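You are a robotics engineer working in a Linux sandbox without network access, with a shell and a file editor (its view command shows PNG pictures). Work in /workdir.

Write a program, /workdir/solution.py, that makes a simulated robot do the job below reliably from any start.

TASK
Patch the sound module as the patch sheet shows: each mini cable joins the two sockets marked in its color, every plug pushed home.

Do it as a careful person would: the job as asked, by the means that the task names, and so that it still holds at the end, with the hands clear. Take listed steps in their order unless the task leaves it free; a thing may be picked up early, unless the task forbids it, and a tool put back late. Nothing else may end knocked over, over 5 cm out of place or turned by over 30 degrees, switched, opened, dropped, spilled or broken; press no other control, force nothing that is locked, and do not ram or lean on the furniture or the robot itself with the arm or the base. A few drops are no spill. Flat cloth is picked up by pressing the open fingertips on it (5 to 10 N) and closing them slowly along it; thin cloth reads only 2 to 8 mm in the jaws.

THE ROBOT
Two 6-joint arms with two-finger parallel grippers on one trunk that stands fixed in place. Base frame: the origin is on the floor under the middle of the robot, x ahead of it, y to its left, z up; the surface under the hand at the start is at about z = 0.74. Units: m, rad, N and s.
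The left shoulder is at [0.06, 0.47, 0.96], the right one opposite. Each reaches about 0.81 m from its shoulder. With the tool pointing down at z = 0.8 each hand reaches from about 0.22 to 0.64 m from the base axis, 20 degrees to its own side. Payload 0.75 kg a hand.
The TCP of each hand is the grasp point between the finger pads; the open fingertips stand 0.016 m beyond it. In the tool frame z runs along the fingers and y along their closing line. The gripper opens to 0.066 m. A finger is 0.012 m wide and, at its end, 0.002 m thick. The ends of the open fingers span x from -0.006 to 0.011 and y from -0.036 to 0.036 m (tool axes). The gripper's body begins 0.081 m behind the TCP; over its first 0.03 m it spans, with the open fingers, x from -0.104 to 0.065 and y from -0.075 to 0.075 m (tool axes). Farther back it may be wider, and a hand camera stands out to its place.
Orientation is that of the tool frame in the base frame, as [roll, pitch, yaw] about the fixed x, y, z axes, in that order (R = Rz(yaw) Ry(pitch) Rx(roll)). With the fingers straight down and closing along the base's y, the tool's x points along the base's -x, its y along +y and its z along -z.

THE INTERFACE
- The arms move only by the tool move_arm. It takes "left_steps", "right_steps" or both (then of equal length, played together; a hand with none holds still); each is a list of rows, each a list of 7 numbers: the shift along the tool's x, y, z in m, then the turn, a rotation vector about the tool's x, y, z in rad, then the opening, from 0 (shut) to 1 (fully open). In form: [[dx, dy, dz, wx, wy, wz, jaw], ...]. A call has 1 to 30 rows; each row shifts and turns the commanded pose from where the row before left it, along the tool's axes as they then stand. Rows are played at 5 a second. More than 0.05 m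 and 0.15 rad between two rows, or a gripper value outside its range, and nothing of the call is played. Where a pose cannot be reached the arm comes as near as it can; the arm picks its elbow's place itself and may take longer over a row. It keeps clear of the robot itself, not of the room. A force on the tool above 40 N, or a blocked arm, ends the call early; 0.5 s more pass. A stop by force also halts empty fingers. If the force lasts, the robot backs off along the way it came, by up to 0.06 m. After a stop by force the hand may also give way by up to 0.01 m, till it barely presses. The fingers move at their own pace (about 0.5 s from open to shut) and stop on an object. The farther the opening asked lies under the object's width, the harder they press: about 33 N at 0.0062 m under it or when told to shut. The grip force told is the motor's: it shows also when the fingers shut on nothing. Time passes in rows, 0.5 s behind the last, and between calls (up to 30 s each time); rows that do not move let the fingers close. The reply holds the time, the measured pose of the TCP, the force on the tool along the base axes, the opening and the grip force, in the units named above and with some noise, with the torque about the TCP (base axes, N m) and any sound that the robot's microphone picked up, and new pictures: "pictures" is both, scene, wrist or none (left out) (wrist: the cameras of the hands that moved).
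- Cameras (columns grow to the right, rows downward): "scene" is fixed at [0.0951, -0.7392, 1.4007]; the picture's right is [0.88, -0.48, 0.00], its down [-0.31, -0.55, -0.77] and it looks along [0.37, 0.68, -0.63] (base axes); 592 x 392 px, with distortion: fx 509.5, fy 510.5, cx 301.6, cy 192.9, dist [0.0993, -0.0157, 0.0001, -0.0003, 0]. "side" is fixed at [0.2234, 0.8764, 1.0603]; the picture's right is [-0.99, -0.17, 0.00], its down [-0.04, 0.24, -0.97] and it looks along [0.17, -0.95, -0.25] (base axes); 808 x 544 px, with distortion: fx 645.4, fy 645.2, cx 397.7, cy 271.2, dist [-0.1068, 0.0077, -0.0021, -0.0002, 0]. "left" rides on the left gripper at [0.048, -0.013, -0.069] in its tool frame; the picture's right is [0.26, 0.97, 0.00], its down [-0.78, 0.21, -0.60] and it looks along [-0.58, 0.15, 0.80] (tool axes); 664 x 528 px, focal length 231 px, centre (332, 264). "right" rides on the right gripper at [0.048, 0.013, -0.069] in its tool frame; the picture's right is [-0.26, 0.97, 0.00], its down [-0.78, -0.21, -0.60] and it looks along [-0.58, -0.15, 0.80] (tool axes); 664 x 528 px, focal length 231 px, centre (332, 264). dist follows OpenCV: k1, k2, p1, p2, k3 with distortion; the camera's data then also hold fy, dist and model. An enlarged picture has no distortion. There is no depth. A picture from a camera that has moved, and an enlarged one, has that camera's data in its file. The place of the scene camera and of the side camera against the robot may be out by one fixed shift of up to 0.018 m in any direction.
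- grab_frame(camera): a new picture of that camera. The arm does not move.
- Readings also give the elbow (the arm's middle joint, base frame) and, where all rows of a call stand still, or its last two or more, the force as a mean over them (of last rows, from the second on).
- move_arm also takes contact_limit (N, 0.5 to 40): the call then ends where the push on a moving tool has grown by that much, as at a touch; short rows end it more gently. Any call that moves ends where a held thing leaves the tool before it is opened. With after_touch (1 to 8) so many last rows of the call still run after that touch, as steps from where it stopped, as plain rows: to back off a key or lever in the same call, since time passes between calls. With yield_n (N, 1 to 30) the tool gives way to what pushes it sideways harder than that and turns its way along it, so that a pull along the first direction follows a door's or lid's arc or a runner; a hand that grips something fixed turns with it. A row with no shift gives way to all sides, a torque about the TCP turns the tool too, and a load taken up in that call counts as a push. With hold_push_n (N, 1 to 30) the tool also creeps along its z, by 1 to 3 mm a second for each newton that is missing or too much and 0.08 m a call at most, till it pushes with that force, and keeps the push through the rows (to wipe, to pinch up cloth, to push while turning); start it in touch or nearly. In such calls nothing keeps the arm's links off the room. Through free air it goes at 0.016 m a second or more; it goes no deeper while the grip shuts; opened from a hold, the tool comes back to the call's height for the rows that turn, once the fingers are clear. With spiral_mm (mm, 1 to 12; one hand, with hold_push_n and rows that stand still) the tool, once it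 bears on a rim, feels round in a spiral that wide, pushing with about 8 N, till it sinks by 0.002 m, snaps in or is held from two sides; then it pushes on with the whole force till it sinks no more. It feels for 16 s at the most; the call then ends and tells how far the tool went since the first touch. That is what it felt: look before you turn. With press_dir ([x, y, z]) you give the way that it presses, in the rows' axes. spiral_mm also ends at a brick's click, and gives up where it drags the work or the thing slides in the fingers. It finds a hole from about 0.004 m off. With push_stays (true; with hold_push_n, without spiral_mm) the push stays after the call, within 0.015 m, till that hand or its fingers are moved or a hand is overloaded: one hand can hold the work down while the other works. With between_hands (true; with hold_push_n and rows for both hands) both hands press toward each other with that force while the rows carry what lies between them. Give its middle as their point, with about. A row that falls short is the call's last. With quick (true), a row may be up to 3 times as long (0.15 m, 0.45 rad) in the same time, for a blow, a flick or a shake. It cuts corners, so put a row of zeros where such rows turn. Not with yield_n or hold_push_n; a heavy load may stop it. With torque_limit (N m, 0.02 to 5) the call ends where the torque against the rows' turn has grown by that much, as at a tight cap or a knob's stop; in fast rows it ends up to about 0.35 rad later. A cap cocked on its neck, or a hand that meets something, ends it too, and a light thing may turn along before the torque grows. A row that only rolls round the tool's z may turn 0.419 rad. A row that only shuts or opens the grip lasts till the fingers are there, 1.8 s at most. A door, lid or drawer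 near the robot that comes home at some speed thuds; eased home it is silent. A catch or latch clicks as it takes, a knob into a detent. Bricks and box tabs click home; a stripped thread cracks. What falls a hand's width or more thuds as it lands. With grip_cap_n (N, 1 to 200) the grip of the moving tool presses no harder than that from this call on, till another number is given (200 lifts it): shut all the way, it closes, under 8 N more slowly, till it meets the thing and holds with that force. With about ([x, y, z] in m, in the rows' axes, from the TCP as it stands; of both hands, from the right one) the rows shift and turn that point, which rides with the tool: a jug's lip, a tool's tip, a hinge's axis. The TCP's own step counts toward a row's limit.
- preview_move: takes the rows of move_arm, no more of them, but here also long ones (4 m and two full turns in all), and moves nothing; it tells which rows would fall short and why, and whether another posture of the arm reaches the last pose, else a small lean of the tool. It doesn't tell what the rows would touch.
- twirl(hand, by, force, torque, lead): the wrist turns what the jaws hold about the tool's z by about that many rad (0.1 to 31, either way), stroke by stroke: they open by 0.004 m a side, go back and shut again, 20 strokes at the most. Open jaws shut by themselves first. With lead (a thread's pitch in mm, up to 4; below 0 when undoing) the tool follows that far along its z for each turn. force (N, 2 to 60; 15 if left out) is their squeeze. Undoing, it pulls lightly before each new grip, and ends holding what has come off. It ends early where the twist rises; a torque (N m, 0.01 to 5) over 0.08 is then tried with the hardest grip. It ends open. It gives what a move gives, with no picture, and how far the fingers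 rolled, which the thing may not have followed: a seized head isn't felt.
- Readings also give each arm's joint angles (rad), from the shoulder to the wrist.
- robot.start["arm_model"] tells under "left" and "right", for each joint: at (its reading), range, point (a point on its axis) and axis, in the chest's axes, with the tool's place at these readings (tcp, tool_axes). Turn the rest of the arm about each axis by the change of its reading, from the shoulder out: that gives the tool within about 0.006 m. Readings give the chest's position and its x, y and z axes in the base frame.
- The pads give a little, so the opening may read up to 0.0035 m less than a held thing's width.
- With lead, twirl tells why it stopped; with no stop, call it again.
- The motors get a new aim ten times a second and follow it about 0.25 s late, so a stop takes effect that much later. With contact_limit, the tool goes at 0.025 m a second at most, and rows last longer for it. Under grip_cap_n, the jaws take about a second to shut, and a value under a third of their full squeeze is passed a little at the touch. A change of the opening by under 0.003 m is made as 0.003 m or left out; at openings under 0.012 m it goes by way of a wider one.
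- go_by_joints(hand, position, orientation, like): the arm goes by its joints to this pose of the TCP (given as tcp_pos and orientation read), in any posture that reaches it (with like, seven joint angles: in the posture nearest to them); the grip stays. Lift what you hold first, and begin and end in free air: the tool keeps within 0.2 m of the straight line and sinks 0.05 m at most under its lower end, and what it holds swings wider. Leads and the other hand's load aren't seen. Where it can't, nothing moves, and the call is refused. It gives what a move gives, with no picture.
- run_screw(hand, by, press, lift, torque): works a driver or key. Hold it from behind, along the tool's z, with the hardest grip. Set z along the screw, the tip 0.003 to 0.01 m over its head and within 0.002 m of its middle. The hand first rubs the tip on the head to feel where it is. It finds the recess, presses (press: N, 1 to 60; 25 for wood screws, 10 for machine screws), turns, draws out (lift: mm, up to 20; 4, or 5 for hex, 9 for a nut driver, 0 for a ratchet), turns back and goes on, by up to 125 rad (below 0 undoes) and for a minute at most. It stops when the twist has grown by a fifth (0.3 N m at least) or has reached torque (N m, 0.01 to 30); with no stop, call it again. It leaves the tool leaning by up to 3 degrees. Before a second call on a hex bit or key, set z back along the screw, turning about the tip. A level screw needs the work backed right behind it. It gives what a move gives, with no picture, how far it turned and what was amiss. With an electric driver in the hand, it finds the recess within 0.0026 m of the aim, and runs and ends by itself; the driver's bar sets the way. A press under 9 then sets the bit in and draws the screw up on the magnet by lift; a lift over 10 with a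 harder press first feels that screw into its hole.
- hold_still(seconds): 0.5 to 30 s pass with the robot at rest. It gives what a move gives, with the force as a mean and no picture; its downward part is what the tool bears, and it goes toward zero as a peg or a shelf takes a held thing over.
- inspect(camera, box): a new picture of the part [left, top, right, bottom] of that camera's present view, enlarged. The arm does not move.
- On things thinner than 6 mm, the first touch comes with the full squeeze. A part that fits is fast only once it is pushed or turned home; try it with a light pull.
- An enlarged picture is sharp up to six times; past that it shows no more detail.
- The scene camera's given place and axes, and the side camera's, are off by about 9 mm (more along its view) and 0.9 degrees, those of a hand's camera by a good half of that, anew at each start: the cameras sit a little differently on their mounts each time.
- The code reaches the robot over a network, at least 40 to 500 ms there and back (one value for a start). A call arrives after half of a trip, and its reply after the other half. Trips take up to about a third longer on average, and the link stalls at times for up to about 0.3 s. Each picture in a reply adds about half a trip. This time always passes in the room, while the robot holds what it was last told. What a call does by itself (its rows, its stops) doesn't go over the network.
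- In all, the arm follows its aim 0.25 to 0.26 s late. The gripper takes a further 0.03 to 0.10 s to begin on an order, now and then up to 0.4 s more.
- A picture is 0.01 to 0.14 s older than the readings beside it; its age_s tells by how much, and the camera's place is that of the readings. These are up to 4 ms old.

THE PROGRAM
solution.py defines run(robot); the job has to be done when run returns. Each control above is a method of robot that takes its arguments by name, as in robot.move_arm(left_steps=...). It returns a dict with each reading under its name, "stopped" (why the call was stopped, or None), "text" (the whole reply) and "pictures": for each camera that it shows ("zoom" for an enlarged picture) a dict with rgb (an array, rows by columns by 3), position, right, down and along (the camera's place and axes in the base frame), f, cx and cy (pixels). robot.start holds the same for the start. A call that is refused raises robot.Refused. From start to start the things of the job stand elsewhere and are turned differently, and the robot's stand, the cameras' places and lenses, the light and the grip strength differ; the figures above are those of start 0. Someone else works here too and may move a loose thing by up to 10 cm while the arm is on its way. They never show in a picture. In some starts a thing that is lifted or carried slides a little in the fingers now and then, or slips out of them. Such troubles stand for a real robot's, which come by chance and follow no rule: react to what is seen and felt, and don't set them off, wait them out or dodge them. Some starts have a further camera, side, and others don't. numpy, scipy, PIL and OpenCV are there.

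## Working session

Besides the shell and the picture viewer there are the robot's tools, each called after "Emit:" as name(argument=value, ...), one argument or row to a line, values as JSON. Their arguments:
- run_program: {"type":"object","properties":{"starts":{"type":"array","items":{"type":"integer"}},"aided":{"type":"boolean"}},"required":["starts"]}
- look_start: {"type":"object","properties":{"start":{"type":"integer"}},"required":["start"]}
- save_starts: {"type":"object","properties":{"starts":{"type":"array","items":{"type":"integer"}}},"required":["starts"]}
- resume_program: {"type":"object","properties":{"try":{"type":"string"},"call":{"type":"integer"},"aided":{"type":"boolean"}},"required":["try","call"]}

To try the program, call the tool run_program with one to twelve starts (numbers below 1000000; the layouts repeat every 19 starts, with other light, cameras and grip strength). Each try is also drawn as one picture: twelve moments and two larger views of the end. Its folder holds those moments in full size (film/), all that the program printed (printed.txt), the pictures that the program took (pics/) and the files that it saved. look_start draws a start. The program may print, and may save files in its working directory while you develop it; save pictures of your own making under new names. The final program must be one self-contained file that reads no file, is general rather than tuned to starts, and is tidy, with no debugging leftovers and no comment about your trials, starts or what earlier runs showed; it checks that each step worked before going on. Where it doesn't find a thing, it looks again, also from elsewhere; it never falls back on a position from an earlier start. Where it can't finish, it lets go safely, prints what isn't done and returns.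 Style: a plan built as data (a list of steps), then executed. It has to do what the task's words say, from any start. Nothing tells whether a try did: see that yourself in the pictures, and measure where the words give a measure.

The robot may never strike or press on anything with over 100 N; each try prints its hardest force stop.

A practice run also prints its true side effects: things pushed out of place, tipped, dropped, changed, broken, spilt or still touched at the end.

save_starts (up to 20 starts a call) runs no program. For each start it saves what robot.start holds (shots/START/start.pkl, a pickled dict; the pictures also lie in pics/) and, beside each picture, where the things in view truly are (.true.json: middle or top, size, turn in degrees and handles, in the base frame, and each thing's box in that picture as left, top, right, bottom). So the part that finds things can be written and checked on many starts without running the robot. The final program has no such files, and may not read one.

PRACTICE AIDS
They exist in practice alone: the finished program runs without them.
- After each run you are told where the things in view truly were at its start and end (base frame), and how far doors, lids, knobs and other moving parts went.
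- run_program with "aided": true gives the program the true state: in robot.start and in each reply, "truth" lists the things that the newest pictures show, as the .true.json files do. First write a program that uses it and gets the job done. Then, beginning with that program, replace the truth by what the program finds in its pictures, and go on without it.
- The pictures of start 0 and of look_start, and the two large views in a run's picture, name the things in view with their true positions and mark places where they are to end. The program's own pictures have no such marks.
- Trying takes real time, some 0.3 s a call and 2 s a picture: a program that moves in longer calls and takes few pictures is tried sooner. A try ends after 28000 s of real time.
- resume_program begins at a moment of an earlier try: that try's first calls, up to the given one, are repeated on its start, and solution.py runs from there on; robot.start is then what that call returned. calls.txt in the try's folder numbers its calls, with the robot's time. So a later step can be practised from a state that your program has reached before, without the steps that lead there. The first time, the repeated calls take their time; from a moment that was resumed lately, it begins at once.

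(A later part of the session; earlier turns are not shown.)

```bash
cd /workdir && cat src/g_rig.py src/h_survey.py
```

```text
# ------------------------------------------------------------ moving, looking

ROW_SHIFT, ROW_TURN, CALL_ROWS = 0.047, 0.142, 28
CABLE_REACH = 0.21
# How far a way may be bowed up, bowed inward, and drawn toward the straight line.
DETOURS = sorted(itertools.product((0, 0.03, 0.07, 0.12, -0.04), (0, 0.04, 0.08, 0.13), (0, 0.06)), key=length)


def row_sizes(aims):
    """For each step of the arms' joint commands, its size as a share of what one row may have."""
    steps = np.array([arm.steps(aim) for arm, aim in aims.items()])
    return np.maximum(length(steps[..., :3]) / ROW_SHIFT, length(steps[..., 3:]) / ROW_TURN).max(0)


def resampled(track, way, marks):
    return np.transpose([np.interp(marks, way, joint) for joint in track.T])


class Rig:
    """Both arms: straight moves, routes around obstacles, pushes, grips and pictures."""

    def __init__(self, robot, world):
        self.robot, self.world = robot, world
        self.arms = [Arm(name, robot.start) for name in HANDS]
        self.dropped = {}  # for each colour, where its cable was let go or lost
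        self.time, self.snapped = 0.0, False  # the robot's time, and whether a plug has been heard to snap in
        self.chance, self.whim = np.random.default_rng(0), 0.0  # after trouble, choices vary a little

    def other(self, arm):
        return self.arms[arm is self.arms[0]]

    def holders(self):
        return [arm for arm in self.arms if arm.grip]

    def read(self, reply):
        self.time, self.snapped = reply["time"], self.snapped or "snap" in reply["text"]
        for arm in self.arms:
            arm.read(reply)
        return reply

    def check_grips(self):
        lost = [arm for arm in self.arms if arm.grip and arm.opening < 0.004]
        for arm in lost:
            colour, arm.grip = arm.grip.colour, None
            self.dropped[colour] = arm.pose[:3, 3]
        if lost:
            raise Trouble(f"the {colour} cable slipped out of the {lost[0].name} hand")

    def command(self, aims, free=False, **options):
        """One call of move_arm through joint commands for some arms; returns its reply. Free moves touch nothing."""
        before = {arm: arm.joints for arm in aims}
        way = np.r_[0, np.cumsum(np.floor(row_sizes(aims) / 1.04) + 1)]  # a step that is too long is split
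        aims = {arm: resampled(aim, way, np.arange(way[-1] + 1)) for arm, aim in aims.items()}
        rows = {arm.name + "_steps": [[*row, arm.jaw] for row in arm.steps(aim).tolist()] for arm, aim in aims.items()}
        reply = self.read(self.robot.move_arm(**rows, **options))
        short = re.search(r"out of reach.*?row (\d+)", reply["text"])
        for arm, aim in aims.items():
            aim = aim[:int(short[1])] if short else aim
            arm.lead = np.zeros(6) if reply["stopped"] else aim[-1] - arm.joints
            if free and not reply["stopped"]:
                arm.follow(before[arm], aim)
        return {**reply, "short": bool(short)}

    def play(self, tracks, pace=0.85, eased=False, **options):
        """Play joint tracks of equal length, one for each moving arm.

        pace is the share of full speed. An eased move starts and ends softly, so that cables swing little.
        With a contact limit, tells whether a touch ended the move.
        """
        aims = {arm: arm.aims(track) for arm, track in tracks.items()}
        way = np.r_[0, np.cumsum(row_sizes(aims) + 1e-9)]
        rows = way[-1] / pace * (np.pi / 2 if eased else 1)
        calls = int(rows / CALL_ROWS) + 1
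        shares = np.linspace(0, 1, int(rows / calls) + 2)
        for done in range(calls):
            marks = way[-1] * (done + (np.sin(shares * np.pi / 2) ** 2 if eased else shares)) / calls
            reply = self.command({arm: resampled(aim, way, marks) for arm, aim in aims.items()}, free=True, **options)
            astray = max(abs(arm.lead).max() for arm in aims)
            for arm in aims:
                arm.lead = arm.lead.clip(-arm.play(arm.joints), arm.play(arm.joints))
            self.check_grips()
            if reply["stopped"] and "contact_limit" in options:
                return True
            if reply["stopped"] or reply["short"] or astray > 0.1:
                raise HeldUp(f"a move ended early ({reply['stopped'] or 'it fell short'})")
        return False

    def track(self, arm, poses):
        """Joints through poses that begin near the present one."""
        joints, margin = arm.solve(poses)
        if margin.min() < min(-0.12, arm.solve(arm.pose)[1] - 0.03) or abs(np.diff([arm.joints, *joints], axis=0)).max() > 0.6:
            raise Trouble(f"the {arm.name} hand cannot go straight there")
        return joints

    def straight(self, arm, pose, pace=0.6, **options):
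        """Move the tool along a straight line."""
        return self.play({arm: self.track(arm, blend(arm.pose, pose, np.linspace(0, 1, 13)[1:]))}, pace, **options)

    def withdraw(self, arm, distance):
        """Draw the hand back along its fingers; where it lacks room, more upward or toward its shoulder."""
        rises, inward = combinations(np.array([0, 0.5, 1, 2, 6]), np.array([0, 1, 3]))
        ways = np.outer(rises, Z) + np.outer(inward, unit(arm.shoulder - arm.pose[:3, 3])) - arm.pose[:3, 2]
        poses = shift(distance * unit(ways)) @ arm.pose
        joints, margin = arm.solve(poses)
        other = self.other(arm)
        gaps = np.c_[self.world.gaps(arm, joints), gap_between((arm, other), (joints, other.joints))]
        costs = 0.2 * np.sqrt(rises) + 0.8 * np.sqrt(inward) + crowding(gaps, 0.025).sum(1) + (1 - margin / 0.05).clip(0) ** 2
        self.straight(arm, poses[costs.argmin()], pace=0.4)

    def nudge(self, arm, turns, free=True):
        """Turn the shoulder and the wrist from where they stand by each row of turns; the other joints relax."""
        aims = arm.aims(arm.joints + turns)
        aims[1:] = np.where(SHOULDER + WRIST, aims[1:], arm.joints)
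        if self.command({arm: aims}, free)["stopped"]:
            raise Trouble(f"the {arm.name} hand has met something")
        self.check_grips()

    def press(self, arm, poses, forces):
        """Go through poses, one a row, with the joints wound up to push straight down with these forces."""
        aims = arm.aims(self.track(arm, poses)) + np.outer([0, *forces], arm.give(-Z))
        reply = self.command({arm: aims})
        if reply["short"]:
            self.set_jaw(arm, arm.jaw * FULL_OPENING)
        self.check_grips()
        return reply

    def tether(self, places):
        """The length spanned by a cable that is held at both ends, for the hands at these places."""
        ends = [place for arm, place in zip(self.arms, places) if arm.grip]
        held = [arm.grip.colour for arm in self.arms if arm.grip]
        ends += [self.world.socket(socket) + 0.02 * Z for socket, colour in self.world.entered.items() if [colour] == held]
        return length(ends[0] - ends[1]) if len(ends) == 2 else np.zeros(len(places[0]))

    def way(self, arm, goal, detour, floor):
        """The way to joint angles with a detour: its joints, its places, and its lack of room."""
        parts = np.linspace(0, 1, 25)
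        joints = arm.joints + np.outer(parts, goal - arm.joints)
        poses = arm.links(joints)[0]
        if any(detour):
            up, inward, straighter = detour
            places = poses[:, :3, 3]
            bow = np.sin(np.pi * parts)[:, None] ** 0.7 * (up * Z + inward * level(arm.shoulder - places))
            swing = places - np.linspace(places[0], places[-1], len(parts))
            poses = shift(bow - swing * min(1, straighter / (length(swing).max() + 1e-9))) @ poses
            joints, margin = arm.solve(poses)
            if margin.min() < min(0, margin[0]) - 0.02 or abs(np.diff(joints, axis=0)).max() > 0.45:
                return joints, poses[:, :3, 3], np.inf
        lack = shortfall(self.world.gaps(arm, joints), 0.035) + shortfall(poses[:, 2, 3] - floor, 0)
        if self.world.hanging and not arm.grip:
            lack += 0.3 * shortfall(self.world.gaps(arm, joints, boxes=[self.world.hanging]), 0.035)
        return joints, poses[:, :3, 3], lack

    def ways(self, goals, floor):
        """The joint tracks to goals with the least detours that leave room, and their lack of room."""
        way = functools.cache(lambda arm, detour: self.way(arm, goals.get(arm, arm.joints), detour, floor))
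        choices = itertools.product(*(DETOURS if arm in goals else DETOURS[:1] for arm in self.arms))
        least, best = np.inf, None
        for detours in sorted(choices, key=lambda detours: length(detours).sum()):
            tracks, places, lacks = zip(*map(way, self.arms, detours))
            # A cable between the hands must not be drawn taut, nor get so slack that a loop of it catches on them.
            span = self.tether(places)
            lack = sum(lacks) + shortfall(CABLE_REACH - span, 0) + 0.2 * all(arm.grip for arm in self.arms) * shortfall(span, 0.19)
            if lack < least:
                lack += shortfall(gap_between(self.arms, tracks), 0.04)
            if lack < least:
                least, best = lack, tracks
            if least < 0.003:
                break
        return {arm: track[1:] for arm, track in zip(self.arms, best) if arm in goals}, least

    def route(self, goals, floor=0.0):
        """Move arms to joint goals, clear of things and above a floor; together, or else one after the other."""
        tracks, lack = self.ways(goals, floor)
        if lack > 0.015 and len(goals) == 2:
            for first in self.arms:
                postures = [goals[arm] if arm is first else arm.joints for arm in self.arms]
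                places = [arm.links(joints)[0][None, :3, 3] for arm, joints in zip(self.arms, postures)]
                early, early_lack = self.ways({first: goals[first]}, floor)
                if early_lack < 0.01 and gap_between(self.arms, postures) > 0.04 and self.tether(places) < CABLE_REACH + 0.02:
                    self.play(early, eased=bool(first.grip))
                    tracks, lack = self.ways(goals, floor)
                    break
        if lack > 0.035:
            raise Trouble("there is no clear way for the hands")
        with self.retracing(tracks):
            self.play(tracks, eased=any(arm.grip for arm in goals))

    @contextlib.contextmanager
    def retracing(self, tracks):
        """If the arms are held up on these tracks, take them a little way back; all the way if a cable joins them."""
        try:
            yield
        except HeldUp:
            reached = np.argmin(sum(length(track - arm.joints) for arm, track in tracks.items()))
            first = 0 if len(self.holders()) == 2 else max(0, reached - 5)
            self.play({arm: track[first:reached + 1][::-1] for arm, track in tracks.items()}, pace=0.5)
            raise

    def cheapest(self, arm, poses, costs, what, room=0.03, further=lambda joints: 0):
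        """The joints of the reachable pose that costs least, obstacles and further costs included."""
        joints, margin = arm.solve(poses)
        costs = costs + cramp(margin) + self.whim * self.chance.normal(size=len(margin))
        best = np.argsort(costs)[:150]
        costs = costs[best] + 2 * crowding(self.world.gaps(arm, joints[best]), room).sum(-1) + further(joints[best])
        if costs.min() == np.inf:
            raise Trouble(f"the {arm.name} hand cannot reach {what}")
        return joints[best[costs.argmin()]]

    def wait(self, seconds):
        self.read(self.robot.hold_still(seconds=seconds))
        self.check_grips()

    def set_jaw(self, arm, opening, **options):
        """Open or shut the fingers where the hand stands, with the joints relaxed."""
        arm.jaw = min(1.0, opening / FULL_OPENING)
        self.command({arm: np.array([arm.joints + arm.lead, arm.joints])}, **options)

    def look(self, arm, target=None, size=0.0):
        """A picture from the hand, enlarged to about size metres around a target; fingers marked as hidden."""
        if target is None:
            picture = Picture(self.robot.grab_frame(camera=arm.name)["pictures"][arm.name])
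        else:
            point, lens = carry(inverse(arm.pose @ arm.mount), target), arm.lens
            half = lens.size / 2 * min(1, size * lens.focus / max(point[2], 0.05) / lens.size[1])
            middle = np.clip(lens.pixel(point), half, lens.size - half)
            box = np.r_[middle - half, middle + half].round().astype(int).tolist()
            picture = Picture(self.robot.inspect(camera=arm.name, box=box)["pictures"]["zoom"])
            for sign in [-arm.side] if arm.grip else [-1, 1]:
                picture.hide(carry(inverse(arm.mount), finger_corners(arm.opening, sign)))
        picture.pose, picture.tint = arm.pose @ arm.mount, arm.tint
        return picture


def cramp(margin):
    """A cost for postures near the joints' limits; infinite beyond them."""
    return np.where(margin > 0, (1 - margin / 0.25).clip(0) ** 2, np.inf)


# ------------------------------------------------------------- finding things

def levelled(camera, board, slope=0.0):
    """A board's pose in the base frame, with the tilt error of the camera's pose taken out."""
    seen = camera @ board
    up = seen[:3, :3] @ (np.sin(slope), 0, np.cos(slope))
    return shift(camera[:3, 3]) @ frame(aligning(up, Z)) @ shift(-camera[:3, 3]) @ seen


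def warm_cast(picture, panel):
    """How much warmer than its own cream the panel looks. Glare makes it look cooler, so that is not counted."""
    face = sample(picture.chroma() + picture.tint, picture.pixel(carry(panel, PANEL.dots + (0.012, 0.015, 0))))
    return 0.85 * np.clip(np.median(face, 0) - CREAM, (0, -0.2), (0.2, 0))


# How a plug is searched for: how far it may be turned in its expected plane and tilted out of it, how much nearer
# it may be than that plane, and the least merit that convinces.
Search = collections.namedtuple("Search", "swing tilt scales merit")
LYING_ANYWHERE, LYING_NEAR = Search(np.pi, 0.12, (1, 1.2), 0.8), Search(36 * DEG, 0.04, (0.85, 1, 1.18), 0.74)
HANGING_ANYWHERE = Search(72 * DEG, 0.5, (0.5, 0.64, 0.8, 1, 1.25, 1.55), 0.76)
HANGING_NEAR = Search(36 * DEG, 0.4, (0.85, 1, 1.18), 0.84)


def plugs_in(picture, colour, plane, spread, search):
    """Plugs of a colour in a picture, as frames in the base frame, the most convincing first."""
    likeness, plane = picture.likeness(colour), inverse(picture.pose) @ plane
    fits = [fit_plug(picture, likeness, plug, view_ranges(plug, 0.2 * length(plug[:3, 3]), search.tilt))
            for plug in spot_plugs(picture, likeness, plane, spread, search.swing, search.scales)]
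    plugs_in.last = fits  # DEV
    least = max([search.merit] + [merit - 0.2 for _, merit in fits])
    return [picture.pose @ plug for plug, merit in sorted(fits, key=lambda fit: -fit[1]) if merit > least]


class Survey:
    """Finds the module, the sheet and the loose cables with the hands' cameras."""

    def __init__(self, rig):
        self.rig, self.world, self.arms = rig, rig.world, rig.arms
        self.lying = {}

    def view(self, arm, target, distance, pitch=0.0):
        """Joints that point the hand at a target from a distance, near the wished pitch."""
        turns, tilts, rolls, ways = combinations(np.arange(-90, 91, 15) * DEG, np.arange(-15, 46, 7.5) * DEG,
                                                 np.arange(-90, 91, 30) * DEG, distance * np.array([1, 1.2, 1.45]))
        poses = frame(attitude(turns, pitch + tilts, rolls), target) @ shift(np.outer(-ways, Z) - 0.02 * X)
        wished = attitude(0, pitch)
        costs = 3 * length(poses[:, :3, 2] - wished[:, 2]) + length(poses[:, :3, 0] - wished[:, 0]) + 2 * ways / distance
        return self.rig.cheapest(arm, poses, costs, "a view", room=0.06)

    def find_module(self):
        """Find the panel from above, and see where each camera sits on its hand."""
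        guess, panels, unseen = shift((0.43, 0, PANEL_Z)), [], list(self.arms)
        for pitch, x in ((8, 0.32), (-5, 0.3), (25, 0.34), (15, 0.26)):
            self.rig.route({arm: arm.solve(frame(attitude(0, pitch * DEG), (x, 0.13 * arm.side, 1.1)))[0]
                            for arm in self.arms})
            for arm in self.arms:
                picture = self.rig.look(arm)
                mount = find_mount([picture, arm.lens], arm.mount, arm.opening) if arm in unseen else None
                if mount is not None:
                    arm.mount = mount
                    unseen.remove(arm)
                camera = arm.pose @ arm.mount
                panel = PANEL.find(picture, inverse(camera) @ guess, 0.17)
                if panel is not None:
                    panels.append(levelled(camera, panel))
                    arm.tint = warm_cast(picture, panel)
            if len(panels) >= 2 and not unseen:
                break
        if unseen or not panels or np.ptp(panels, axis=0)[:3, 3].max() > 0.06:
            raise Trouble("the module was not seen clearly")
        self.world.place_panel(panels)

    def find_panel(self, picture, spread):
        """The panel's pose in the camera, or None; the plugs that are home help to tell the columns apart."""
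        marks = [(PANEL.dot(seated) + 0.014 * Z, self.world.entered[seated]) for seated in self.world.seated]
        guesses = frame(about(X, np.array([0, 4, -4]) * DEG)) @ inverse(picture.pose) @ self.world.panel
        sightings = (PANEL.find(picture, guess, spread, marks) for guess in guesses)
        return next((seen for seen in sightings if seen is not None), None)

    def overviews(self, spread):
        """From each hand's home, a picture of the module and the panel's pose in it, or None."""
        self.rig.route({arm: arm.home for arm in self.arms})
        pictures = [self.rig.look(arm, self.world.panel[:3, 3], 0.31 + spread) for arm in self.arms]
        return [(picture, self.find_panel(picture, spread)) for picture in pictures]

    def check_module(self):
        """Note the module's new place, if both hands see that it has been moved."""
        panels = [levelled(picture.pose, seen) for picture, seen in self.overviews(0.15) if seen is not None]
        moves = [(panel - self.world.panel)[:2, 3] for panel in panels]
        print('   module', np.round(moves, 3).tolist())  # DEV
        if len(moves) == 2 and length(moves[0] - moves[1]) < 0.035 and length(np.mean(moves, 0)) > 0.02:
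            self.world.place_panel(panels)

    def read_sheet(self):
        """Find the sheet behind the module and read which sockets each colour joins."""
        guess = frame(about(Y, -SHEET_SLOPE), self.world.panel[:3, 3] + (0.22, 0, 0.135))
        self.world.sheet = guess @ shift(0.04 * Z)
        for arm in sorted(self.arms, key=lambda arm: -arm.side * guess[1, 3]) * 2:
            other = self.rig.other(arm)
            self.rig.route({arm: self.view(arm, guess[:3, 3], 0.36, 60 * DEG), other: other.home})
            picture = self.rig.look(arm, guess[:3, 3] - 0.02 * Z, 0.46)
            sheet = SHEET.find(picture, inverse(picture.pose) @ guess, 0.13)
            if sheet is None:
                continue
            guess = levelled(picture.pose, sheet, SHEET_SLOPE)
            guess[2, 3] = TABLE_Z - SHEET_FOOT * np.sin(SHEET_SLOPE)
            self.world.sheet = guess
            discs = picture.pixel(carry(sheet, SHEET.dots[:, None] + 0.004 * about(Z, np.arange(6))[..., 0]))
            if not (picture.shows(discs) & picture.clear(discs)).all():
                continue
            shares = {colour: sample(picture.likeness(colour), discs).mean(1) for colour in COLOURS}
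            wiring = {colour: [socket for socket, part in zip(SOCKETS, share) if part > 0.6]
                      for colour, share in shares.items() if share.max() > 0.6}
            if wiring and all(len(sockets) == 2 for sockets in wiring.values()):
                self.world.wiring = wiring
                return
        raise Trouble("the patch sheet could not be read")

    def places(self):
        """Places to search: beside the module first, then all around it and on it."""
        return [carry(self.world.panel, (x, y, TABLE_Z - PANEL_Z))
                for x, y in ((-0.05, 0.3), (-0.05, -0.3), (-0.15, 0.2), (-0.15, -0.2), (-0.15, 0), (0.08, 0.27),
                             (0.08, -0.27), (-0.14, 0.42), (-0.14, -0.42), (0.03, 0.45), (0.03, -0.45), (0, 0.08), (0, -0.08))]

    def lenient(self, search):
        """A search that is more easily convinced after trouble: plugs that touch each other show badly."""
        return search._replace(merit=search.merit - 0.11 * self.rig.whim)

    def note_plugs(self, picture, colour, place, spread):
        """The loose plugs of a colour that lie around a place; remembers where they are."""
        plane, eye = shift([*place[:2], TABLE_Z + 0.008]), picture.pose[:3, 3]
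        plugs = plugs_in(picture, colour, plane, spread, self.lenient(LYING_ANYWHERE))
        # A loose plug lies low, unless it lies on the module; and it is not the one that stands in a socket.
        plugs = [plug for plug in plugs if plug[2, 3] < PANEL_Z or self.world.over_module(on_axis(plug, PLUG_MIDDLE), 0.01)]
        for socket in set(self.world.wiring[colour]) & set(self.world.entered):
            standing = self.world.socket(socket) + 0.015 * Z
            plugs = [plug for plug in plugs if length(np.cross(unit(on_axis(plug, PLUG_MIDDLE) - eye), standing - eye)) > 0.025]
        if plugs:
            self.lying[colour] = np.mean([on_axis(plug, PLUG_MIDDLE) for plug in plugs[:2]], 0)
        return plugs[:2]

    def find_cables(self):
        """Look at the table on both sides of the module and note where the plugs lie."""
        places = dict(zip(self.arms, self.places()))
        self.rig.route({arm: self.view(arm, place, 0.3, 5 * DEG) for arm, place in places.items()})
        for arm, place in places.items():
            picture = self.rig.look(arm, place, 0.46)
            for colour in self.world.wiring:
                self.note_plugs(picture, colour, place, 0.24)

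    def search(self, colour):
        """Look for a cable where it fell or last lay, then all around; yields pictures and the plugs in them."""
        known = [self.rig.dropped.pop(colour, None), self.lying.get(colour)]
        for place in [place for place in known if place is not None] + self.places():
            place = np.array([*place[:2], TABLE_Z])
            arm = min(self.arms, key=lambda arm: length(place - arm.shoulder))
            other = self.rig.other(arm)
            arm.jaw, other.jaw, arm.grip, other.grip = 1.0, 1.0, None, None
            self.rig.route({arm: self.view(arm, place, 0.22 if self.world.over_module(place, 0.03) else 0.15), other: other.home})
            picture = self.rig.look(arm, place, 0.26)
            plugs = self.note_plugs(picture, colour, place, 0.16)
            if plugs:
                yield picture, plugs
```

```bash
cd /workdir && sed -n 1,290p src/i_hold.py
```

```text
# ------------------------------------------------------------- holding plugs

class Hold:
    """A way to hold a plug.

    angle is that between the fingers and the pin, which leans toward the camera; the fingers
    meet the axis so far back from the pin's tip, and so deep along their own length.
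    """

    def __init__(self, angle, back, depth):
        self.angle, self.back = np.asarray(angle), back
        self.point = np.array([FINGER_MIDDLE, 0, FINGER_END - depth])

    def tool(self, plug, closing):
        """Tool poses that hold the plug so, once fingers that close along the given directions have squared it."""
        axis, angle = unit(plug[:3, 2] - (closing @ plug[:3, 2])[..., None] * closing), self.angle[..., None]
        z = axis * np.cos(angle) + np.cross(axis, closing) * np.sin(angle)
        axes = np.stack(np.broadcast_arrays(np.cross(closing, z), closing, z), -1)
        return frame(axes, on_axis(plug, self.back) - axes @ self.point)

    def plug(self):
        """The plug's frame in the tool frame."""
        return plug_frame(self.point, about(Y, self.angle)[:, 2], self.back)


# Holds for plugging in; the flatter ones reach farther.
INSERTS = [Hold(angle * DEG, 0.030, 0.009) for angle in (48, 51.5, 55)]
# A hold that keeps the fingers clear of a cable that curls behind its plug.
BY_THE_FRONT = Hold(75 * DEG, 0.021, 0.008)
PICK_DEPTH, NARROW, ONE_PLUG = 0.0038, 0.024, (0.006, 0.0115)
CABLE, HANGING_Z, CLOSE, RAKE_LEAN = 0.3, 1.0, 0.025, 35 * DEG
# How far the hand leans to swivel a plug on the table, and how much farther till its housing is just clear of the table.
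SWIVEL_TILT, FURTHER_TILT = 43 * DEG, 5 * DEG
PIVOT, HOUSING = np.array([(FINGER_MIDDLE, 0, FINGER_END - PICK_DEPTH), (-0.104, 0, -0.1)])
DRAWN_IN = np.array([0.001, 0, -0.002])  # how closing fingers shift a hanging plug
# How far from its expected place a held plug is searched for, in the tool frame: along, across and out of the
# fingers' plane; and how far turned in and out of that plane.
GRIP_RANGES = np.array([0.01, 0.008, 0.002, 0.55, 0.3])
LEEWAY = 1.25  # the misfit that is put up with where gripping anew would cost much


class Grip:
    """What a hand holds: a cable's colour and the plug's frame in the tool frame."""

    def __init__(self, colour, plug):
        self.colour, self.plug = colour, plug
        self.unseen = self.failures = 0
        self.socket = None  # the socket that the pin is in
        self.evaded = []  # for each try that the cable's other plug has evaded, the way that the hand leant
        self.forget_sightings()

    def forget_sightings(self):
        self.bearings, self.ranges = collections.deque(maxlen=3), collections.deque(maxlen=9)
        self.merit = 0.0  # that of the clearest sighting
        self.landed = False  # once the tip has touched the panel, touch tells its range better than sight

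    def note(self, plug, merit, eye):
        """Take in one more sighting of the plug's ends. A picture tells their bearings well, but their ranges badly."""
        ends = on_axis(plug, np.array([0, BARREL_END])) - eye
        self.bearings.append(unit(ends))
        if not (self.landed and len(self.ranges) > 2):
            self.ranges.append(length(ends))
        tip, rear = eye + unit(np.median(self.bearings, 0)) * np.median(self.ranges, 0)[:, None]
        self.plug, self.merit = plug_frame(tip, unit(tip - rear)), max(self.merit, merit)

    def angle(self):
        """The angle between the fingers and the pin."""
        return np.arctan2(self.plug[0, 2], self.plug[2, 2])

    def reach(self):
        """How far back from the pin's tip the fingers meet the plug's axis, and how deep along their own length."""
        back = (self.plug[0, 3] - FINGER_MIDDLE) / max(self.plug[0, 2], 0.1)
        return back, FINGER_END - on_axis(self.plug, back)[2]

    def misfit(self, side):
        """How far the plug is from sitting as it should for entering a socket; up to 1 will do."""
        back, depth = self.reach()
        return 0.3 * self.failures + max(
            abs(depth - 0.011) / 0.012, abs(back - 0.03) / 0.01, abs(self.angle() / DEG - 48) / 18, abs(self.plug[1, 2]) / 0.3,
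            (0.026 - clearance(self.plug, side)) / 0.02, 0.72 * np.sqrt(self.unseen))

    def firm(self, side):
        """Whether the plug can be pushed home as it is held."""
        return self.reach()[1] > 0.005 and clearance(self.plug, side) > PIN + 0.005


def clearance(held, side):
    """How far the whole hand stays behind the tip of a held plug."""
    spheres = hand_spheres(side, 2 * BARREL_RADIUS)
    return ((held[:3, 3] - spheres[:, :3]) @ held[:3, 2] - spheres[:, 3]).min()


def upright(held, point, back, headings):
    """Tool poses, toward the headings, that have a held plug pin down through point, so far back from its tip."""
    axes = aligning(held[:3, 2], -Z)
    axes = about(Z, headings - np.arctan2(axes[1, 2], axes[0, 2])) @ axes
    return frame(axes, point - axes @ on_axis(held, back))


def leant(pose, angle):
    """A pose for swivelling with the hand leant farther, about its fingertips; or less far, about its housing."""
    centre = PIVOT if angle > 0 else HOUSING
    return pose @ frame(about(Y, angle), centre) @ shift(-centre)


def facing(plug):
    """A frame at the plug's middle with x along its pin and z toward the origin, as far as that goes."""
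    middle, x = on_axis(plug, PLUG_MIDDLE), plug[:3, 2]
    y = unit(np.cross(x, middle))
    return frame(np.transpose([x, y, np.cross(x, y)]), middle)


def fit_grip(arm, picture):
    """Measure in a picture how the plug sits in the fingers; tells whether it was seen."""
    grip, tool = arm.grip, inverse(arm.mount)
    along, across = about(Y, grip.angle())[:, [2, 0]].T
    ranges = GRIP_RANGES[:, None] * [along, across, Y, across, Y] @ tool[:3, :3].T
    likeness, before = picture.likeness(grip.colour), tool @ grip.plug
    plug, merit = fit_plug(picture, likeness, before, ranges)
    gain = merit - plug_merits(picture, softened(picture, likeness, before), before[:3, 3], before[:3, 2])
    g = arm.mount @ plug; b = (g[0, 3] - FINGER_MIDDLE) / max(g[0, 2], 0.1); print('   grip', round(merit, 2), 'gain', round(gain, 2), 'back', round(b * 1e3, 1), 'depth', round((FINGER_END - on_axis(g, b)[2]) * 1e3, 1), np.degrees(np.arctan2(g[:2, 2], g[2, 2])).round(1))  # DEV
    if merit < 0.72:
        return False
    if gain > 0.25 + 0.5 * max(0, grip.merit - merit):  # it has moved
        grip.forget_sightings()
    if merit > grip.merit - 0.2:  # else it is partly hidden
        grip.note(arm.mount @ plug, merit, arm.mount[:3, 3])
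    grip.unseen = 0
    return True


def covered(picture, points, colours):
    """For points in the base frame, whether the picture shows one of the colours there."""
    pixels = picture.pixel(carry(inverse(picture.pose), points))
    return picture.shows(pixels) & (np.max([sample(picture.likeness(colour), pixels) for colour in colours], 0) > 0.6)


def flanks(picture, plug, backs):
    """How much of the table is covered by cables to the left and to the right of a lying plug, so far back from its tip."""
    along, aside = combinations(np.linspace(-0.008, 0.008, 13), np.arange(0.0075, 0.017, 0.001))
    places, aside = on_axis(plug, np.add.outer(backs, along)) - 0.003 * Z, np.outer(aside, unit(np.cross(Z, plug[:3, 2])))
    return np.array([covered(picture, places + sign * aside, COLOURS).mean(-1) for sign in (1, -1)])


class Handling:
    """Picks a cable up and passes its ends between the hands till both hold them fit to plug in."""

    def __init__(self, rig, survey):
        self.rig, self.survey, self.world, self.arms = rig, survey, rig.world, rig.arms
        self.partings = collections.Counter()  # for each colour, how often its plugs were parted from their neighbours
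        self.picks = collections.Counter()  # for each colour and arm, how often that arm has gone for it

    def glimpse(self, arm, colour, plug, spread, hanging):
        """The plugs that one picture shows around the expected one, the nearest first."""
        middle = on_axis(plug, PLUG_MIDDLE)
        picture = self.rig.look(arm, middle, 2 * spread + 0.06)
        plane, eye = picture.pose @ facing(inverse(picture.pose) @ plug), picture.pose[:3, 3]
        search = self.survey.lenient(LYING_NEAR) if not hanging else HANGING_ANYWHERE if spread > 0.04 else HANGING_NEAR
        seen = plugs_in(picture, colour, plane, spread, search)
        seen = [plug for plug in seen if length(np.cross(unit(on_axis(plug, PLUG_MIDDLE) - eye), middle - eye)) < 1.3 * spread]
        return sorted(seen, key=lambda plug: length(on_axis(plug, PLUG_MIDDLE) - middle))

    def sight(self, arm, colour, plug, spreads, hanging=True):
        """The plug that is expected about there, as the hand sees it now; what a wide look finds is looked at closely."""
        for spread in spreads:
            for seen in self.glimpse(arm, colour, plug, spread, hanging)[:2]:
                closer = self.glimpse(arm, colour, seen, CLOSE, hanging) if spread > 0.05 and hanging else [seen]
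                if closer:
                    return closer[0]
            print('   not seen', spread)  # DEV
            self.rig.wait(1)
        raise Trouble(f"the {colour} plug is not where it was expected")

    def note_grip(self, arm, colour, hold):
        """Check that the shut fingers hold one plug, and note it."""
        print('   shut', round(arm.opening, 4), arm.force)  # DEV
        if not ONE_PLUG[0] < arm.opening < ONE_PLUG[1]:
            raise Trouble(f"the {arm.name} hand did not get the {colour} plug alone")
        arm.grip = Grip(colour, hold.plug())

    def shut(self, arm, colour, hold):
        self.rig.set_jaw(arm, 0)
        self.note_grip(arm, colour, hold)

    def look_at_grip(self, arm):
        return self.rig.look(arm, carry(arm.pose, on_axis(arm.grip.plug, 0.022)), 0.07)

    def see_grip(self, arm):
        """Measure the grip in a close picture; tells whether the plug was seen, and counts the times that it was not."""
        arm.grip.unseen += 1
        return fit_grip(arm, self.look_at_grip(arm))

    def let_go(self, arm):
        arm.grip = None
        self.rig.set_jaw(arm, NARROW)

    # ---- picking a cable off the table

    def pick_options(self, picture, colour, plug):
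        """For each hand its best way to pick a lying plug, as (cost, arm, plug, hold, pose).

        No cable should lie under the fingers, nor across the plug, least of all ahead of the fingers.
        """
        rolls, angles, backs = combinations(np.arange(-30, 31, 10) * DEG, np.arange(75, 126, 10) * DEG, np.linspace(0.0215, 0.0305, 4))
        flat = plug_frame(on_axis(plug, PLUG_MIDDLE), level(plug[:3, 2]), PLUG_MIDDLE)
        poses = Hold(angles, backs, PICK_DEPTH).tool(flat, about(flat[:3, 2], rolls) @ np.cross(flat[:3, 2], Z))
        clutter = flanks(picture, plug, backs).mean(0)
        along = np.arange(0.002, 0.07, 0.001)
        crossed = covered(picture, on_axis(plug, along) + 0.004 * Z, set(COLOURS) - {colour})
        burden = (crossed * np.where(along < backs[:, None] + 0.008, 3, 1)).max(1)
        for arm in self.arms:
            joints, margin = arm.solve(poses)
            costs = (3 * (angles - 85 * DEG) ** 2 + 8 * rolls ** 2 + 200 * abs(backs - 0.0245)
                     + 5 * np.tanh(8 * clutter) + burden + length(plug[:3, 3] - arm.shoulder)
                     + crowding(self.world.gaps(arm, joints, NARROW)[:, 1:] - 0.003, 0.025).sum(1)
                     + cramp(np.minimum(margin, arm.solve(shift(0.06 * Z) @ poses)[1]))
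                     + self.rig.whim * self.rig.chance.normal())
            best = costs.argmin()
            print('      option', arm.name, costs[best].round(1), clutter[best].round(2), burden[best]) if costs[best] < 9 else 0  # DEV
            yield costs[best], arm, plug, Hold(angles[best], backs[best], PICK_DEPTH), poses[best]

    def wall_side(self, plug, room):
        """The side on which the module leaves a plug on the table less than this room: 1 for its left, -1 for its right, else 0."""
        sides = on_axis(plug, BARREL_END) + np.outer((room, -room), unit(np.cross(Z, plug[:3, 2])))
        return (1, -1) @ self.world.over_module(sides, 0).astype(int)

    def pick(self, colour, handicap=lambda arm: 0):
        """Find a loose plug and pick it up, swivelled in the grip for plugging in; handicap is a cost for either arm."""
        self.world.hanging = None
        for picture, plugs in self.survey.search(colour):
            options = [option for plug in plugs for option in self.pick_options(picture, colour, plug)]
            cost, arm, plug, hold, pose = min(options, key=lambda option: option[0] + handicap(option[1]) + 3 * self.picks[colour, option[1]])
            print('   pick', [round(float(o[0]), 2) for o in options], arm.name, plug[:3, 3].round(3), np.degrees(hold.angle).round(), hold.back)  # DEV
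            if cost < 17:
                break
        else:
            raise Trouble(f"no {colour} plug was found within reach")
        left, right = flanks(picture, plug, np.array([hold.back]))[:, 0]
        may_part = self.partings[colour] < 4 and on_axis(plug, PLUG_END)[2] < TABLE_Z + 0.028
        hemmed_in = max(left, right) > 0.75 or self.wall_side(plug, 0.028)
        print('   flanks', round(left, 2), round(right, 2), self.wall_side(plug, 0.028), self.wall_side(plug, 0.048))  # DEV
        if (may_part and hemmed_in) or (not self.go_down(arm, colour, plug, hold, pose, NARROW) and may_part):
            self.part(arm, colour, plug, 1 if left > right else -1)
            return self.pick(colour, handicap)
        self.picks[colour, arm] += 1
        self.rig.set_jaw(arm, 0, grip_cap_n=14)
        if arm.opening > ONE_PLUG[1]:
            self.pass_over_neighbour(arm)
        place = carry(arm.pose, hold.point)
        self.rig.straight(arm, shift(0.01 * Z) @ arm.pose, pace=0.35)
        self.note_grip(arm, colour, hold)
        self.draw_forward(arm, level(plug[:3, 2]))

        def clutter(places):
            around = places[:, None] + 0.004 * np.array(list(itertools.product(range(-3, 4), range(-3, 4), [-1])))
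            own = covered(picture, around, [colour]) & (length(places - on_axis(plug, hold.back))[:, None] > 0.015)
            return 3 * np.tanh(8 * (covered(picture, around, set(COLOURS) - {colour}) | own).mean(1))

        self.swivel(arm, self.resting(arm, place, clutter))

    def go_down(self, arm, colour, plug, hold, pose, opening):
        """Bring the fingers, opened so far, down to the table at a lying plug; tells whether they got there."""
        other = self.rig.other(arm)
        arm.jaw = opening / FULL_OPENING
        self.rig.route({arm: arm.solve(shift(0.05 * np.cross(pose[:3, 1], level(plug[:3, 2]))) @ pose)[0], other: other.home})
        return self.touch_down(arm, self.come_over(arm, colour, plug, hold, 0.005 if opening else 0.0022) + 0.002)

    def part(self, arm, colour, plug, side):
        """Put the shut fingers down between a plug's cable and what lies close beside it (1: to its left), and open them.

        Near the module they lean away from its wall instead, and rake the plug out.
        """
        self.partings[colour] += 1
        if arm.pose[2, 3] < PANEL_Z:
            self.rig.straight(arm, shift(0.04 * Z) @ arm.pose)
        angles, right, wall = np.arange(75, 126, 10) * DEG, unit(np.cross(plug[:3, 2], Z)), self.wall_side(plug, 0.048)
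        behind = Hold(angles, PLUG_END + 0.008, PICK_DEPTH)
        behind.point += 0 if wall else 0.0045 * side * Y
        poses = behind.tool(plug, about(plug[:3, 2], wall * RAKE_LEAN) @ right)
        joints = self.rig.cheapest(arm, poses, abs(angles - 90 * DEG) + cramp(arm.solve(shift(0.06 * Z) @ poses)[1]), "the plugs")
        self.go_down(arm, colour, plug, behind, arm.links(joints)[0], 0)
        if wall:
            self.rig.press(arm, shift(np.outer(np.linspace(0.005, 0.05, 10), wall * right)) @ arm.pose, np.ones(10))
        else:
            self.rig.set_jaw(arm, np.clip(2 * self.world.gaps(arm, arm.joints, 0.02)[1:].min(), NARROW, 0.05))
        self.rig.straight(arm, shift(0.05 * Z) @ arm.pose, pace=0.4)

    def draw_forward(self, arm, forward):
```

```bash
cd /workdir && sed -n 290,540p src/i_hold.py
```

```text
    def draw_forward(self, arm, forward):
        """Raise the plug and draw it forward as far as there is room, out from under a cable that may lie across it."""
        draws = np.linspace(0, 0.05, 6)
        poses = shift(np.outer(draws, forward) + 0.02 * Z) @ arm.pose
        joints, margin = arm.solve(poses)
        slack = CABLE_REACH - self.rig.tether([poses[:, :3, 3]] * 2)
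        room = np.min([self.world.gaps(arm, joints)[:, 1:].min(1), margin, slack], 0)
        self.rig.straight(arm, poses[(draws + 5 * np.minimum.accumulate(room).clip(None, 0.02)).argmax()], pace=0.4)

    def come_over(self, arm, colour, plug, hold, aside):
        """By sight, bring the fingers a little above a lying plug, at most so far aside; tells how far they have to sink then."""
        first = plug
        for tries in range(7):
            if abs(plug[2, 2]) < 0.25:
                plug = plug_frame(on_axis(plug, PLUG_MIDDLE), level(plug[:3, 2]), PLUG_MIDDLE)
            plug = self.sight(arm, colour, plug, (CLOSE, 0.045, 0.07), hanging=False)
            if length(level(plug[:3, 2]) - level(first[:3, 2])) > 20 * DEG or length((plug - first)[:2, 3]) > 0.028:
                raise Trouble(f"the {colour} plug has been moved")
            way = on_axis(plug, hold.back) + 0.009 * Z - carry(arm.pose, hold.point)
            misses = way @ level(plug[:3, 2]) / 0.004, way @ arm.pose[:3, 1] / aside, way[2] / 0.005
            print('   over', (np.array(misses) * (4, aside * 1e3, 5)).round(1), plug[:3, 3].round(4), plug[:3, 2].round(2), arm.force)  # DEV
            if length(np.array(misses)) < max(1, 0.3 * tries + 0.1):
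                return 0.009 - way[2]
            way[2] = max(way[2], TABLE_Z + 0.008 - carry(arm.pose, hold.point)[2]) + 0.016 * (length(way[:2]) > 0.01)
            self.rig.straight(arm, shift(way) @ arm.pose, pace=0.45)
        raise Trouble(f"the {arm.name} hand does not get over the {colour} plug")

    def touch_down(self, arm, distance):
        """Lower the fingertips till they rest lightly on the table; tells whether they got there."""
        goal = arm.pose[2, 3] - distance
        self.rig.press(arm, shift(np.outer((0.4, 0.8, 1, 1), -distance * Z)) @ arm.pose, (0, 1, 2, -2))
        print('   touch', round(distance * 1e3, 1), 'short', round((arm.pose[2, 3] - goal) * 1e3, 1), arm.pose[2, 3].round(4), arm.force)  # DEV
        return arm.pose[2, 3] - goal < 0.0095

    def pass_over_neighbour(self, arm):
        """Another cable is caught beside the plug: narrow the fingers above it, so that they come down inside it."""
        low = arm.pose
        print('   neighbour', round(arm.opening, 4))  # DEV
        self.rig.set_jaw(arm, 0.018)
        for _ in range(4):
            if arm.pose[2, 3] < low[2, 3] + 0.0035:
                self.rig.straight(arm, shift(0.0055 * Z) @ low)
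        self.rig.set_jaw(arm, 0.0115)
        self.touch_down(arm, arm.pose[2, 3] - low[2, 3] + 0.002)
        self.rig.set_jaw(arm, 0)

    def resting(self, arm, place, clutter=lambda places: 0):
        """A pose near a place in which the held plug lies on the table and the hand leans over its cable.

        Other places are taken only near the module, where the table surely is.
        """
        grid = np.transpose(combinations(np.arange(-0.13, 0.08, 0.02), np.arange(-0.34, 0.35, 0.02), [0]))
        places = np.vstack([place, self.world.panel[:3, 3] + grid]) * (1, 1, 0) + (TABLE_Z + 0.005) * Z
        costs = (15 * length(places - place) + clutter(places) + 99 * self.world.over_module(places, 0.018)
                 + 80 * (self.rig.tether([places] * 2) + 0.02 - CABLE_REACH).clip(0))
        which, headings = combinations(np.argsort(costs)[:70], np.arange(0, 360, 15) * DEG)
        axes = attitude(headings, SWIVEL_TILT, np.pi)
        poses = frame(axes, places[which] - axes @ PIVOT)
        joints, margins = arm.solve(np.array([poses, retracted(poses, 0.03), leant(poses, FURTHER_TILT)]))
        gaps = self.world.gaps(arm, joints)[..., 1:].min((0, 2))
        costs = (costs[which] + 0.8 * abs(joints[0] - arm.joints)[:, 3:].sum(1) + np.where(gaps > 0.006, 0, np.inf)
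                 + 2 * cramp(margins.min(0)))
        j = self.rig.cheapest(arm, poses, costs, "a free place on the table"); k = length(joints[0] - j).argmin(); print('   resting', (places[which[k]] - place).round(3), round(headings[k] / DEG), round(costs[k], 1), (j - arm.joints).round(1), gaps[k].min().round(3))  # DEV
        return arm.links(self.rig.cheapest(arm, poses, costs, "a free place on the table"))[0]

    def press_rear(self, arm, poses, forces):
        """Press the held plug on the table through these poses; tells whether it has turned far enough."""
        self.rig.press(arm, poses, forces)
        print('   swivel', (carry(arm.pose, PIVOT)[2] - TABLE_Z).round(4), np.degrees(np.arccos(-arm.pose[2, 2])).round(1), arm.force)  # DEV
        arm.grip.forget_sightings()
        return self.see_grip(arm) and clearance(arm.grip.plug, arm.side) > 0.012

    def swivel(self, arm, pose):
        """Press the rear of the lightly held plug on the table, so that it turns between the fingers; then grip it hard."""
        self.rig.route({arm: arm.solve(retracted(pose, 0.03))[0]})
        arm.grip.plug = frame(about(Y, 60 * DEG - arm.grip.angle()), PIVOT) @ shift(-PIVOT) @ arm.grip.plug
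        landing = blend(arm.pose, pose, np.array([0.3, 0.6, 0.8, 1]))
        leaning = blend(pose, leant(pose, FURTHER_TILT), np.array([0, 0.4, 0.7, 1, 1]))
        if not self.press_rear(arm, np.vstack([landing, leaning]), (0, 0, 1, 3, 3, 3, 3, 3, 0)):
            # Fingertips that touch down early leave room to lean farther; otherwise the housing has touched first.
            pose, way = shift(-0.002 * Z) @ arm.pose, 1 if carry(arm.pose, PIVOT)[2] > TABLE_Z + 0.0115 else -1
            for angle in way * np.array([3.5, 6, -3.5]) * DEG:
                if self.press_rear(arm, blend(arm.pose, leant(pose, angle), np.array([0.3, 0.6, 0.8, 1, 1, 1])), (1, 3, 3, 3, 3, 0)):
                    break
        self.rig.straight(arm, shift(0.03 * Z) @ arm.pose, pace=0.5)
        self.rig.set_jaw(arm, 0, grip_cap_n=200)

    def lift(self, arm):
        """Raise the held end, as nearly straight up as the arm can, till the cable hangs clear.

        The hand first turns its cable's side inward: later, with its fingers level, that turn would wind the cable round them.
        """
        outward = level(arm.pose[:3, 3] - arm.shoulder)
        turns, pitches, reaches = combinations(np.arange(-30, 31, 15) * DEG, np.arange(0, 131, 10) * DEG, np.arange(-0.15, 0.151, 0.03))
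        axes = attitude(np.arctan2(outward[1], outward[0]) + turns, pitches, arm.side * 80 * DEG)
        for height in (TABLE_Z + 0.18, HANGING_Z + 0.27):
            if height > arm.pose[2, 3] + 0.04:
                poses = frame(axes, (*arm.pose[:2, 3], height) + np.outer(reaches, outward))
                self.rig.route({arm: self.rig.cheapest(arm, poses, pitches + abs(turns) + 15 * abs(reaches), "up")})

    def pick_up(self, colour):
        """Pick a cable up by one plug, and lift it till the other one hangs free."""
        self.pick(colour)
        self.lift(self.rig.holders()[0])

    # ---- taking the hanging end

    def middle(self, taker=None):
        """Where the hands meet: over the module, so that a cable that slips lands within reach; a little toward the taker."""
        return np.array([np.clip(self.world.panel[0, 3] - 0.07, 0.31, 0.41), 0.02 * taker.side if taker else 0, HANGING_Z])

    def presenting(self, arm):
        """Joints that hold the cable's end so that its other plug hangs in the middle.

        One finger is above the other, so a pull cannot swivel the plug, and the cable leaves on the robot's side.
        """
        turns, pitches, rolls = combinations(np.arange(20, 101, 10) * DEG, np.arange(50, 101, 10) * DEG, np.arange(60, 106, 15) * DEG)
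        axes = attitude(-arm.side * turns, pitches, arm.side * rolls)
        cable_end = self.middle(self.rig.other(arm)) + (CABLE + 0.01) * Z + 0.02 * axes @ arm.grip.plug[:3, 2]
        poses = frame(axes, cable_end - axes @ on_axis(arm.grip.plug, PLUG_END))
        costs = 0.5 * abs(turns - 60 * DEG) + abs(pitches - 80 * DEG) + abs(rolls - 90 * DEG)
        return self.rig.cheapest(arm, poses, costs, "the middle", further=lambda joints: 0.5 * abs(joints - arm.joints).max(1))

    def letting_hang(self, arm, hanging):
        """Joints that hold the plug pin down at a place."""
        outward, turns = level(hanging - arm.shoulder), np.arange(-70, 71, 10) * DEG
        poses = upright(arm.grip.plug, hanging, PLUG_MIDDLE, np.arctan2(outward[1], outward[0]) + turns)
        costs = abs(turns) + 3 * cramp(arm.solve(shift(-0.06 * Z) @ np.array([poses, retracted(poses, 0.07)]))[1].min(0))
        return self.rig.cheapest(arm, poses, costs, "the middle", further=lambda joints: 0.3 * abs(joints - arm.joints).max(1))

    def approach(self, arm, plug, hold, distance, inertia):
        """Joints that stand a distance short of holding a hanging plug, with the hand clear of its cable.

        The cable has to pass on the hand's inner side, or it would catch on the housing once the hands are level.
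        """
        other = self.rig.other(arm)
        turns, leans = combinations(np.arange(-70, 71, 10) * DEG, np.arange(-35, 36, 7) * DEG)
        sideways = unit(np.cross(-plug[:3, 2], about(Z, turns) @ level(plug[:3, 3] - arm.shoulder)))
        poses = hold.tool(plug, np.cos(leans)[:, None] * sideways + np.outer(np.sin(leans), plug[:3, 2]))
        body = hand_spheres(arm.side, FULL_OPENING)[:BODY_SPHERES]
        centres = body[:, :3] @ np.swapaxes(poses[:, :3, :3], 1, 2) + poses[:, None, :3, 3]
        rear = on_axis(plug, 0.065)
        cable = np.vstack([np.linspace(rear, end, 20) for end in (self.middle(arm) + CABLE * Z, rear + 0.2 * Z, on_axis(plug, 0.14))])
        gaps = (length(centres[:, :, None] - cable) - body[:, 3:]).min((1, 2))
        postures, margin = arm.solve(poses)
        costs = (7 * (1 - gaps / 0.065).clip(0) ** 2 + 3 * leans ** 2 + 3 * (arm.side * leans < -0.01) + 0.5 * turns ** 2
                 + 2 * cramp(margin / 1.3) + 3 * cramp((postures[:, 2] - JOINT_LOW[2]) / 2.8)
                 + sum(3 * (1 - length(poses[:, :3, 0] - way) / 0.7).clip(0) for way in other.grip.evaded[-2:]))

        def further(joints):
            near = arm.solve(retracted(arm.links(joints)[0], -distance))[0]
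            gaps = gap_between((arm, other), (np.array([joints, near]), other.joints)).min(0)
            return inertia * abs(joints - arm.joints).max(1) + 5 * crowding(gaps, 0.05)

        j = self.rig.cheapest(arm, retracted(poses, distance), costs, "the hanging plug", further=further); k = abs(arm.solve(retracted(poses, distance))[0] - j).sum(1).argmin(); print('   approach', round(turns[k] / DEG), round(leans[k] / DEG), round(gaps[k], 3), j.round(2), plug[:3, 3].round(3), plug[:3, 2].round(2)); return j  # DEV
        return self.rig.cheapest(arm, retracted(poses, distance), costs, "the hanging plug", further=further)

    def come_round(self, arm, colour, plug, hold):
        """By sight, bring the open fingers round a hanging plug."""
        first, dodges = plug, 0
        for tries in range(8):
            before, plug = plug, self.sight(arm, colour, plug, (CLOSE, 0.045, 0.08))
            dodges += tries > 1 and length(on_axis(plug, hold.back) - on_axis(before, hold.back)) > 0.011
            if dodges > 1 or length(plug[:3, 2] - first[:3, 2]) > 30 * DEG:
                raise Trouble(f"the {arm.name} hand pushes the {colour} plug away")
            offset = carry(inverse(arm.pose), on_axis(plug, hold.back)) + DRAWN_IN - hold.point
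            pose = hold.tool(plug, arm.pose[:3, 1]) @ shift(DRAWN_IN)
            turn = length(rotation_vector(inverse(arm.pose) @ pose)) if tries < 4 else 0
            misses = offset @ about(Y, hold.angle) / (0.003, 0.007, 0.0035)
            print('   home', (offset @ about(Y, hold.angle) * 1e3).round(1), round(turn / DEG, 1), plug[:3, 2].round(2), arm.force)  # DEV
            if max(length(misses), turn / (4 * DEG)) < max(1, 0.3 * tries + 0.1):
                return
            if turn < 2.5 * DEG:
                pose = arm.pose @ shift(offset)
            if length(offset) > 0.04 or abs(offset[1]) > arm.opening / 2 - 0.012:
                pose = retracted(pose, 0.022)
            self.rig.straight(arm, pose, pace=0.45)
        raise Trouble(f"the {arm.name} hand does not get round the {colour} plug")

    def let_hang(self, taker, holder):
        """Bring the taker's end down and let it hang; tells where its plug then is."""
        self.spread()
        self.rig.route({holder: self.presenting(holder), taker: self.letting_hang(taker, self.middle(taker) + 0.03 * Z)})
        plug = shift(-0.02 * Z) @ taker.pose @ taker.grip.plug
        taker.grip, holder.grip.evaded = None, []
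        self.rig.set_jaw(taker, FULL_OPENING)
        self.rig.straight(taker, retracted(taker.pose, 0.08))
        return self.sight(taker, holder.grip.colour, plug_frame(on_axis(plug, PLUG_MIDDLE), -Z, PLUG_MIDDLE), (0.06, 0.12))

    def find_hanging(self, taker, holder, hold):
        """Hold the cable up in the middle and find its free plug; a curled cable hangs less far down."""
        taker.jaw = 1.0
        for rise, distance in ((0, 0.14), (0.09, 0.17), (0, 0.22)):
            plug = plug_frame(self.middle(taker) + rise * Z, -Z, PLUG_MIDDLE)
            goals = {} if rise or distance > 0.2 else {holder: self.presenting(holder)}
            self.rig.route({**goals, taker: self.approach(taker, plug, hold, distance, 0 if goals else 0.4)}, floor=HANGING_Z + 0.22)
            self.rig.wait(1.5)
            with contextlib.suppress(Trouble):
                return self.sight(taker, holder.grip.colour, plug, (0.08, 0.14))
            self.rig.check_grips()
        raise Trouble("the cable's free plug was not seen")

    def take_hanging(self, taker, hold):
        """Let the cable hang from the other hand, and take its free end."""
        holder = self.rig.other(taker)
        grip, top = holder.grip, self.middle(taker) + CABLE * Z
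        if len(grip.evaded) % 3 == 2 and not taker.grip:
            hold = BY_THE_FRONT
        self.world.hanging = box_along(self.middle(taker), top, 0.02)
        plug = self.let_hang(taker, holder) if taker.grip else self.find_hanging(taker, holder, hold)
        self.world.hanging = box_along(plug[:3, 3], top, 0.015)
        self.rig.route({taker: self.approach(taker, plug, hold, 0.08, 0.4)})
        grip.evaded.append(taker.pose[:3, 0])
        self.come_round(taker, grip.colour, plug, hold)
        self.shut(taker, grip.colour, hold)
        grip.evaded, self.world.hanging = [], None
        self.rig.straight(taker, shift(0.04 * Z + 0.03 * level(taker.shoulder - taker.pose[:3, 3])) @ taker.pose)
        self.see_grip(taker)

    def spread(self):
        """Hold both ends side by side, with their pins down."""
        goals, turns = {}, np.arange(10, 81, 10) * DEG
        for arm in self.arms:
            held = arm.grip.plug if arm.grip.misfit(arm.side) < LEEWAY else INSERTS[0].plug()
            poses = upright(held, self.middle() + (0, 0.1 * arm.side, 0.08), PLUG_MIDDLE, -arm.side * turns)
            goals[arm] = self.rig.cheapest(arm, poses, abs(turns - 45 * DEG), "the middle")
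        self.rig.route(goals)

    def put_down(self):
        """Lay a held cable on the table: beside the module, or in front of it once its other end is plugged in."""
        if len(self.rig.holders()) == 2 and not any(arm.grip.socket for arm in self.arms):
            with contextlib.suppress(Trouble):
                self.spread()
        for arm in sorted(self.rig.holders(), key=lambda arm: arm.pose[2, 3]):
            colour, other = arm.grip.colour, self.rig.other(arm)
            if not (arm.grip.socket or other.grip):
                place = arm.pose[:3, 3] * (1, 1, 0) + TABLE_Z * Z
                if colour not in self.world.entered.values():
                    # The free plug lands far back, and the cable is laid from there toward the robot.
                    far, place = (self.world.panel[:3, 3] + (x, 0.29 * arm.side, TABLE_Z - PANEL_Z) for x in (0.08, -0.07))
                    self.lift(arm)
                    self.rig.route({arm: self.survey.view(arm, far, 0.36), other: other.home})
                with contextlib.suppress(Trouble):
                    pose = self.resting(arm, place)
                    self.rig.route({arm: arm.solve(retracted(pose, 0.03))[0], other: other.home})
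                    self.rig.straight(arm, retracted(pose, 0.01), pace=0.4)
            self.rig.dropped[colour] = arm.pose[:3, 3]
            self.let_go(arm)
            self.rig.withdraw(arm, 0.06)
```

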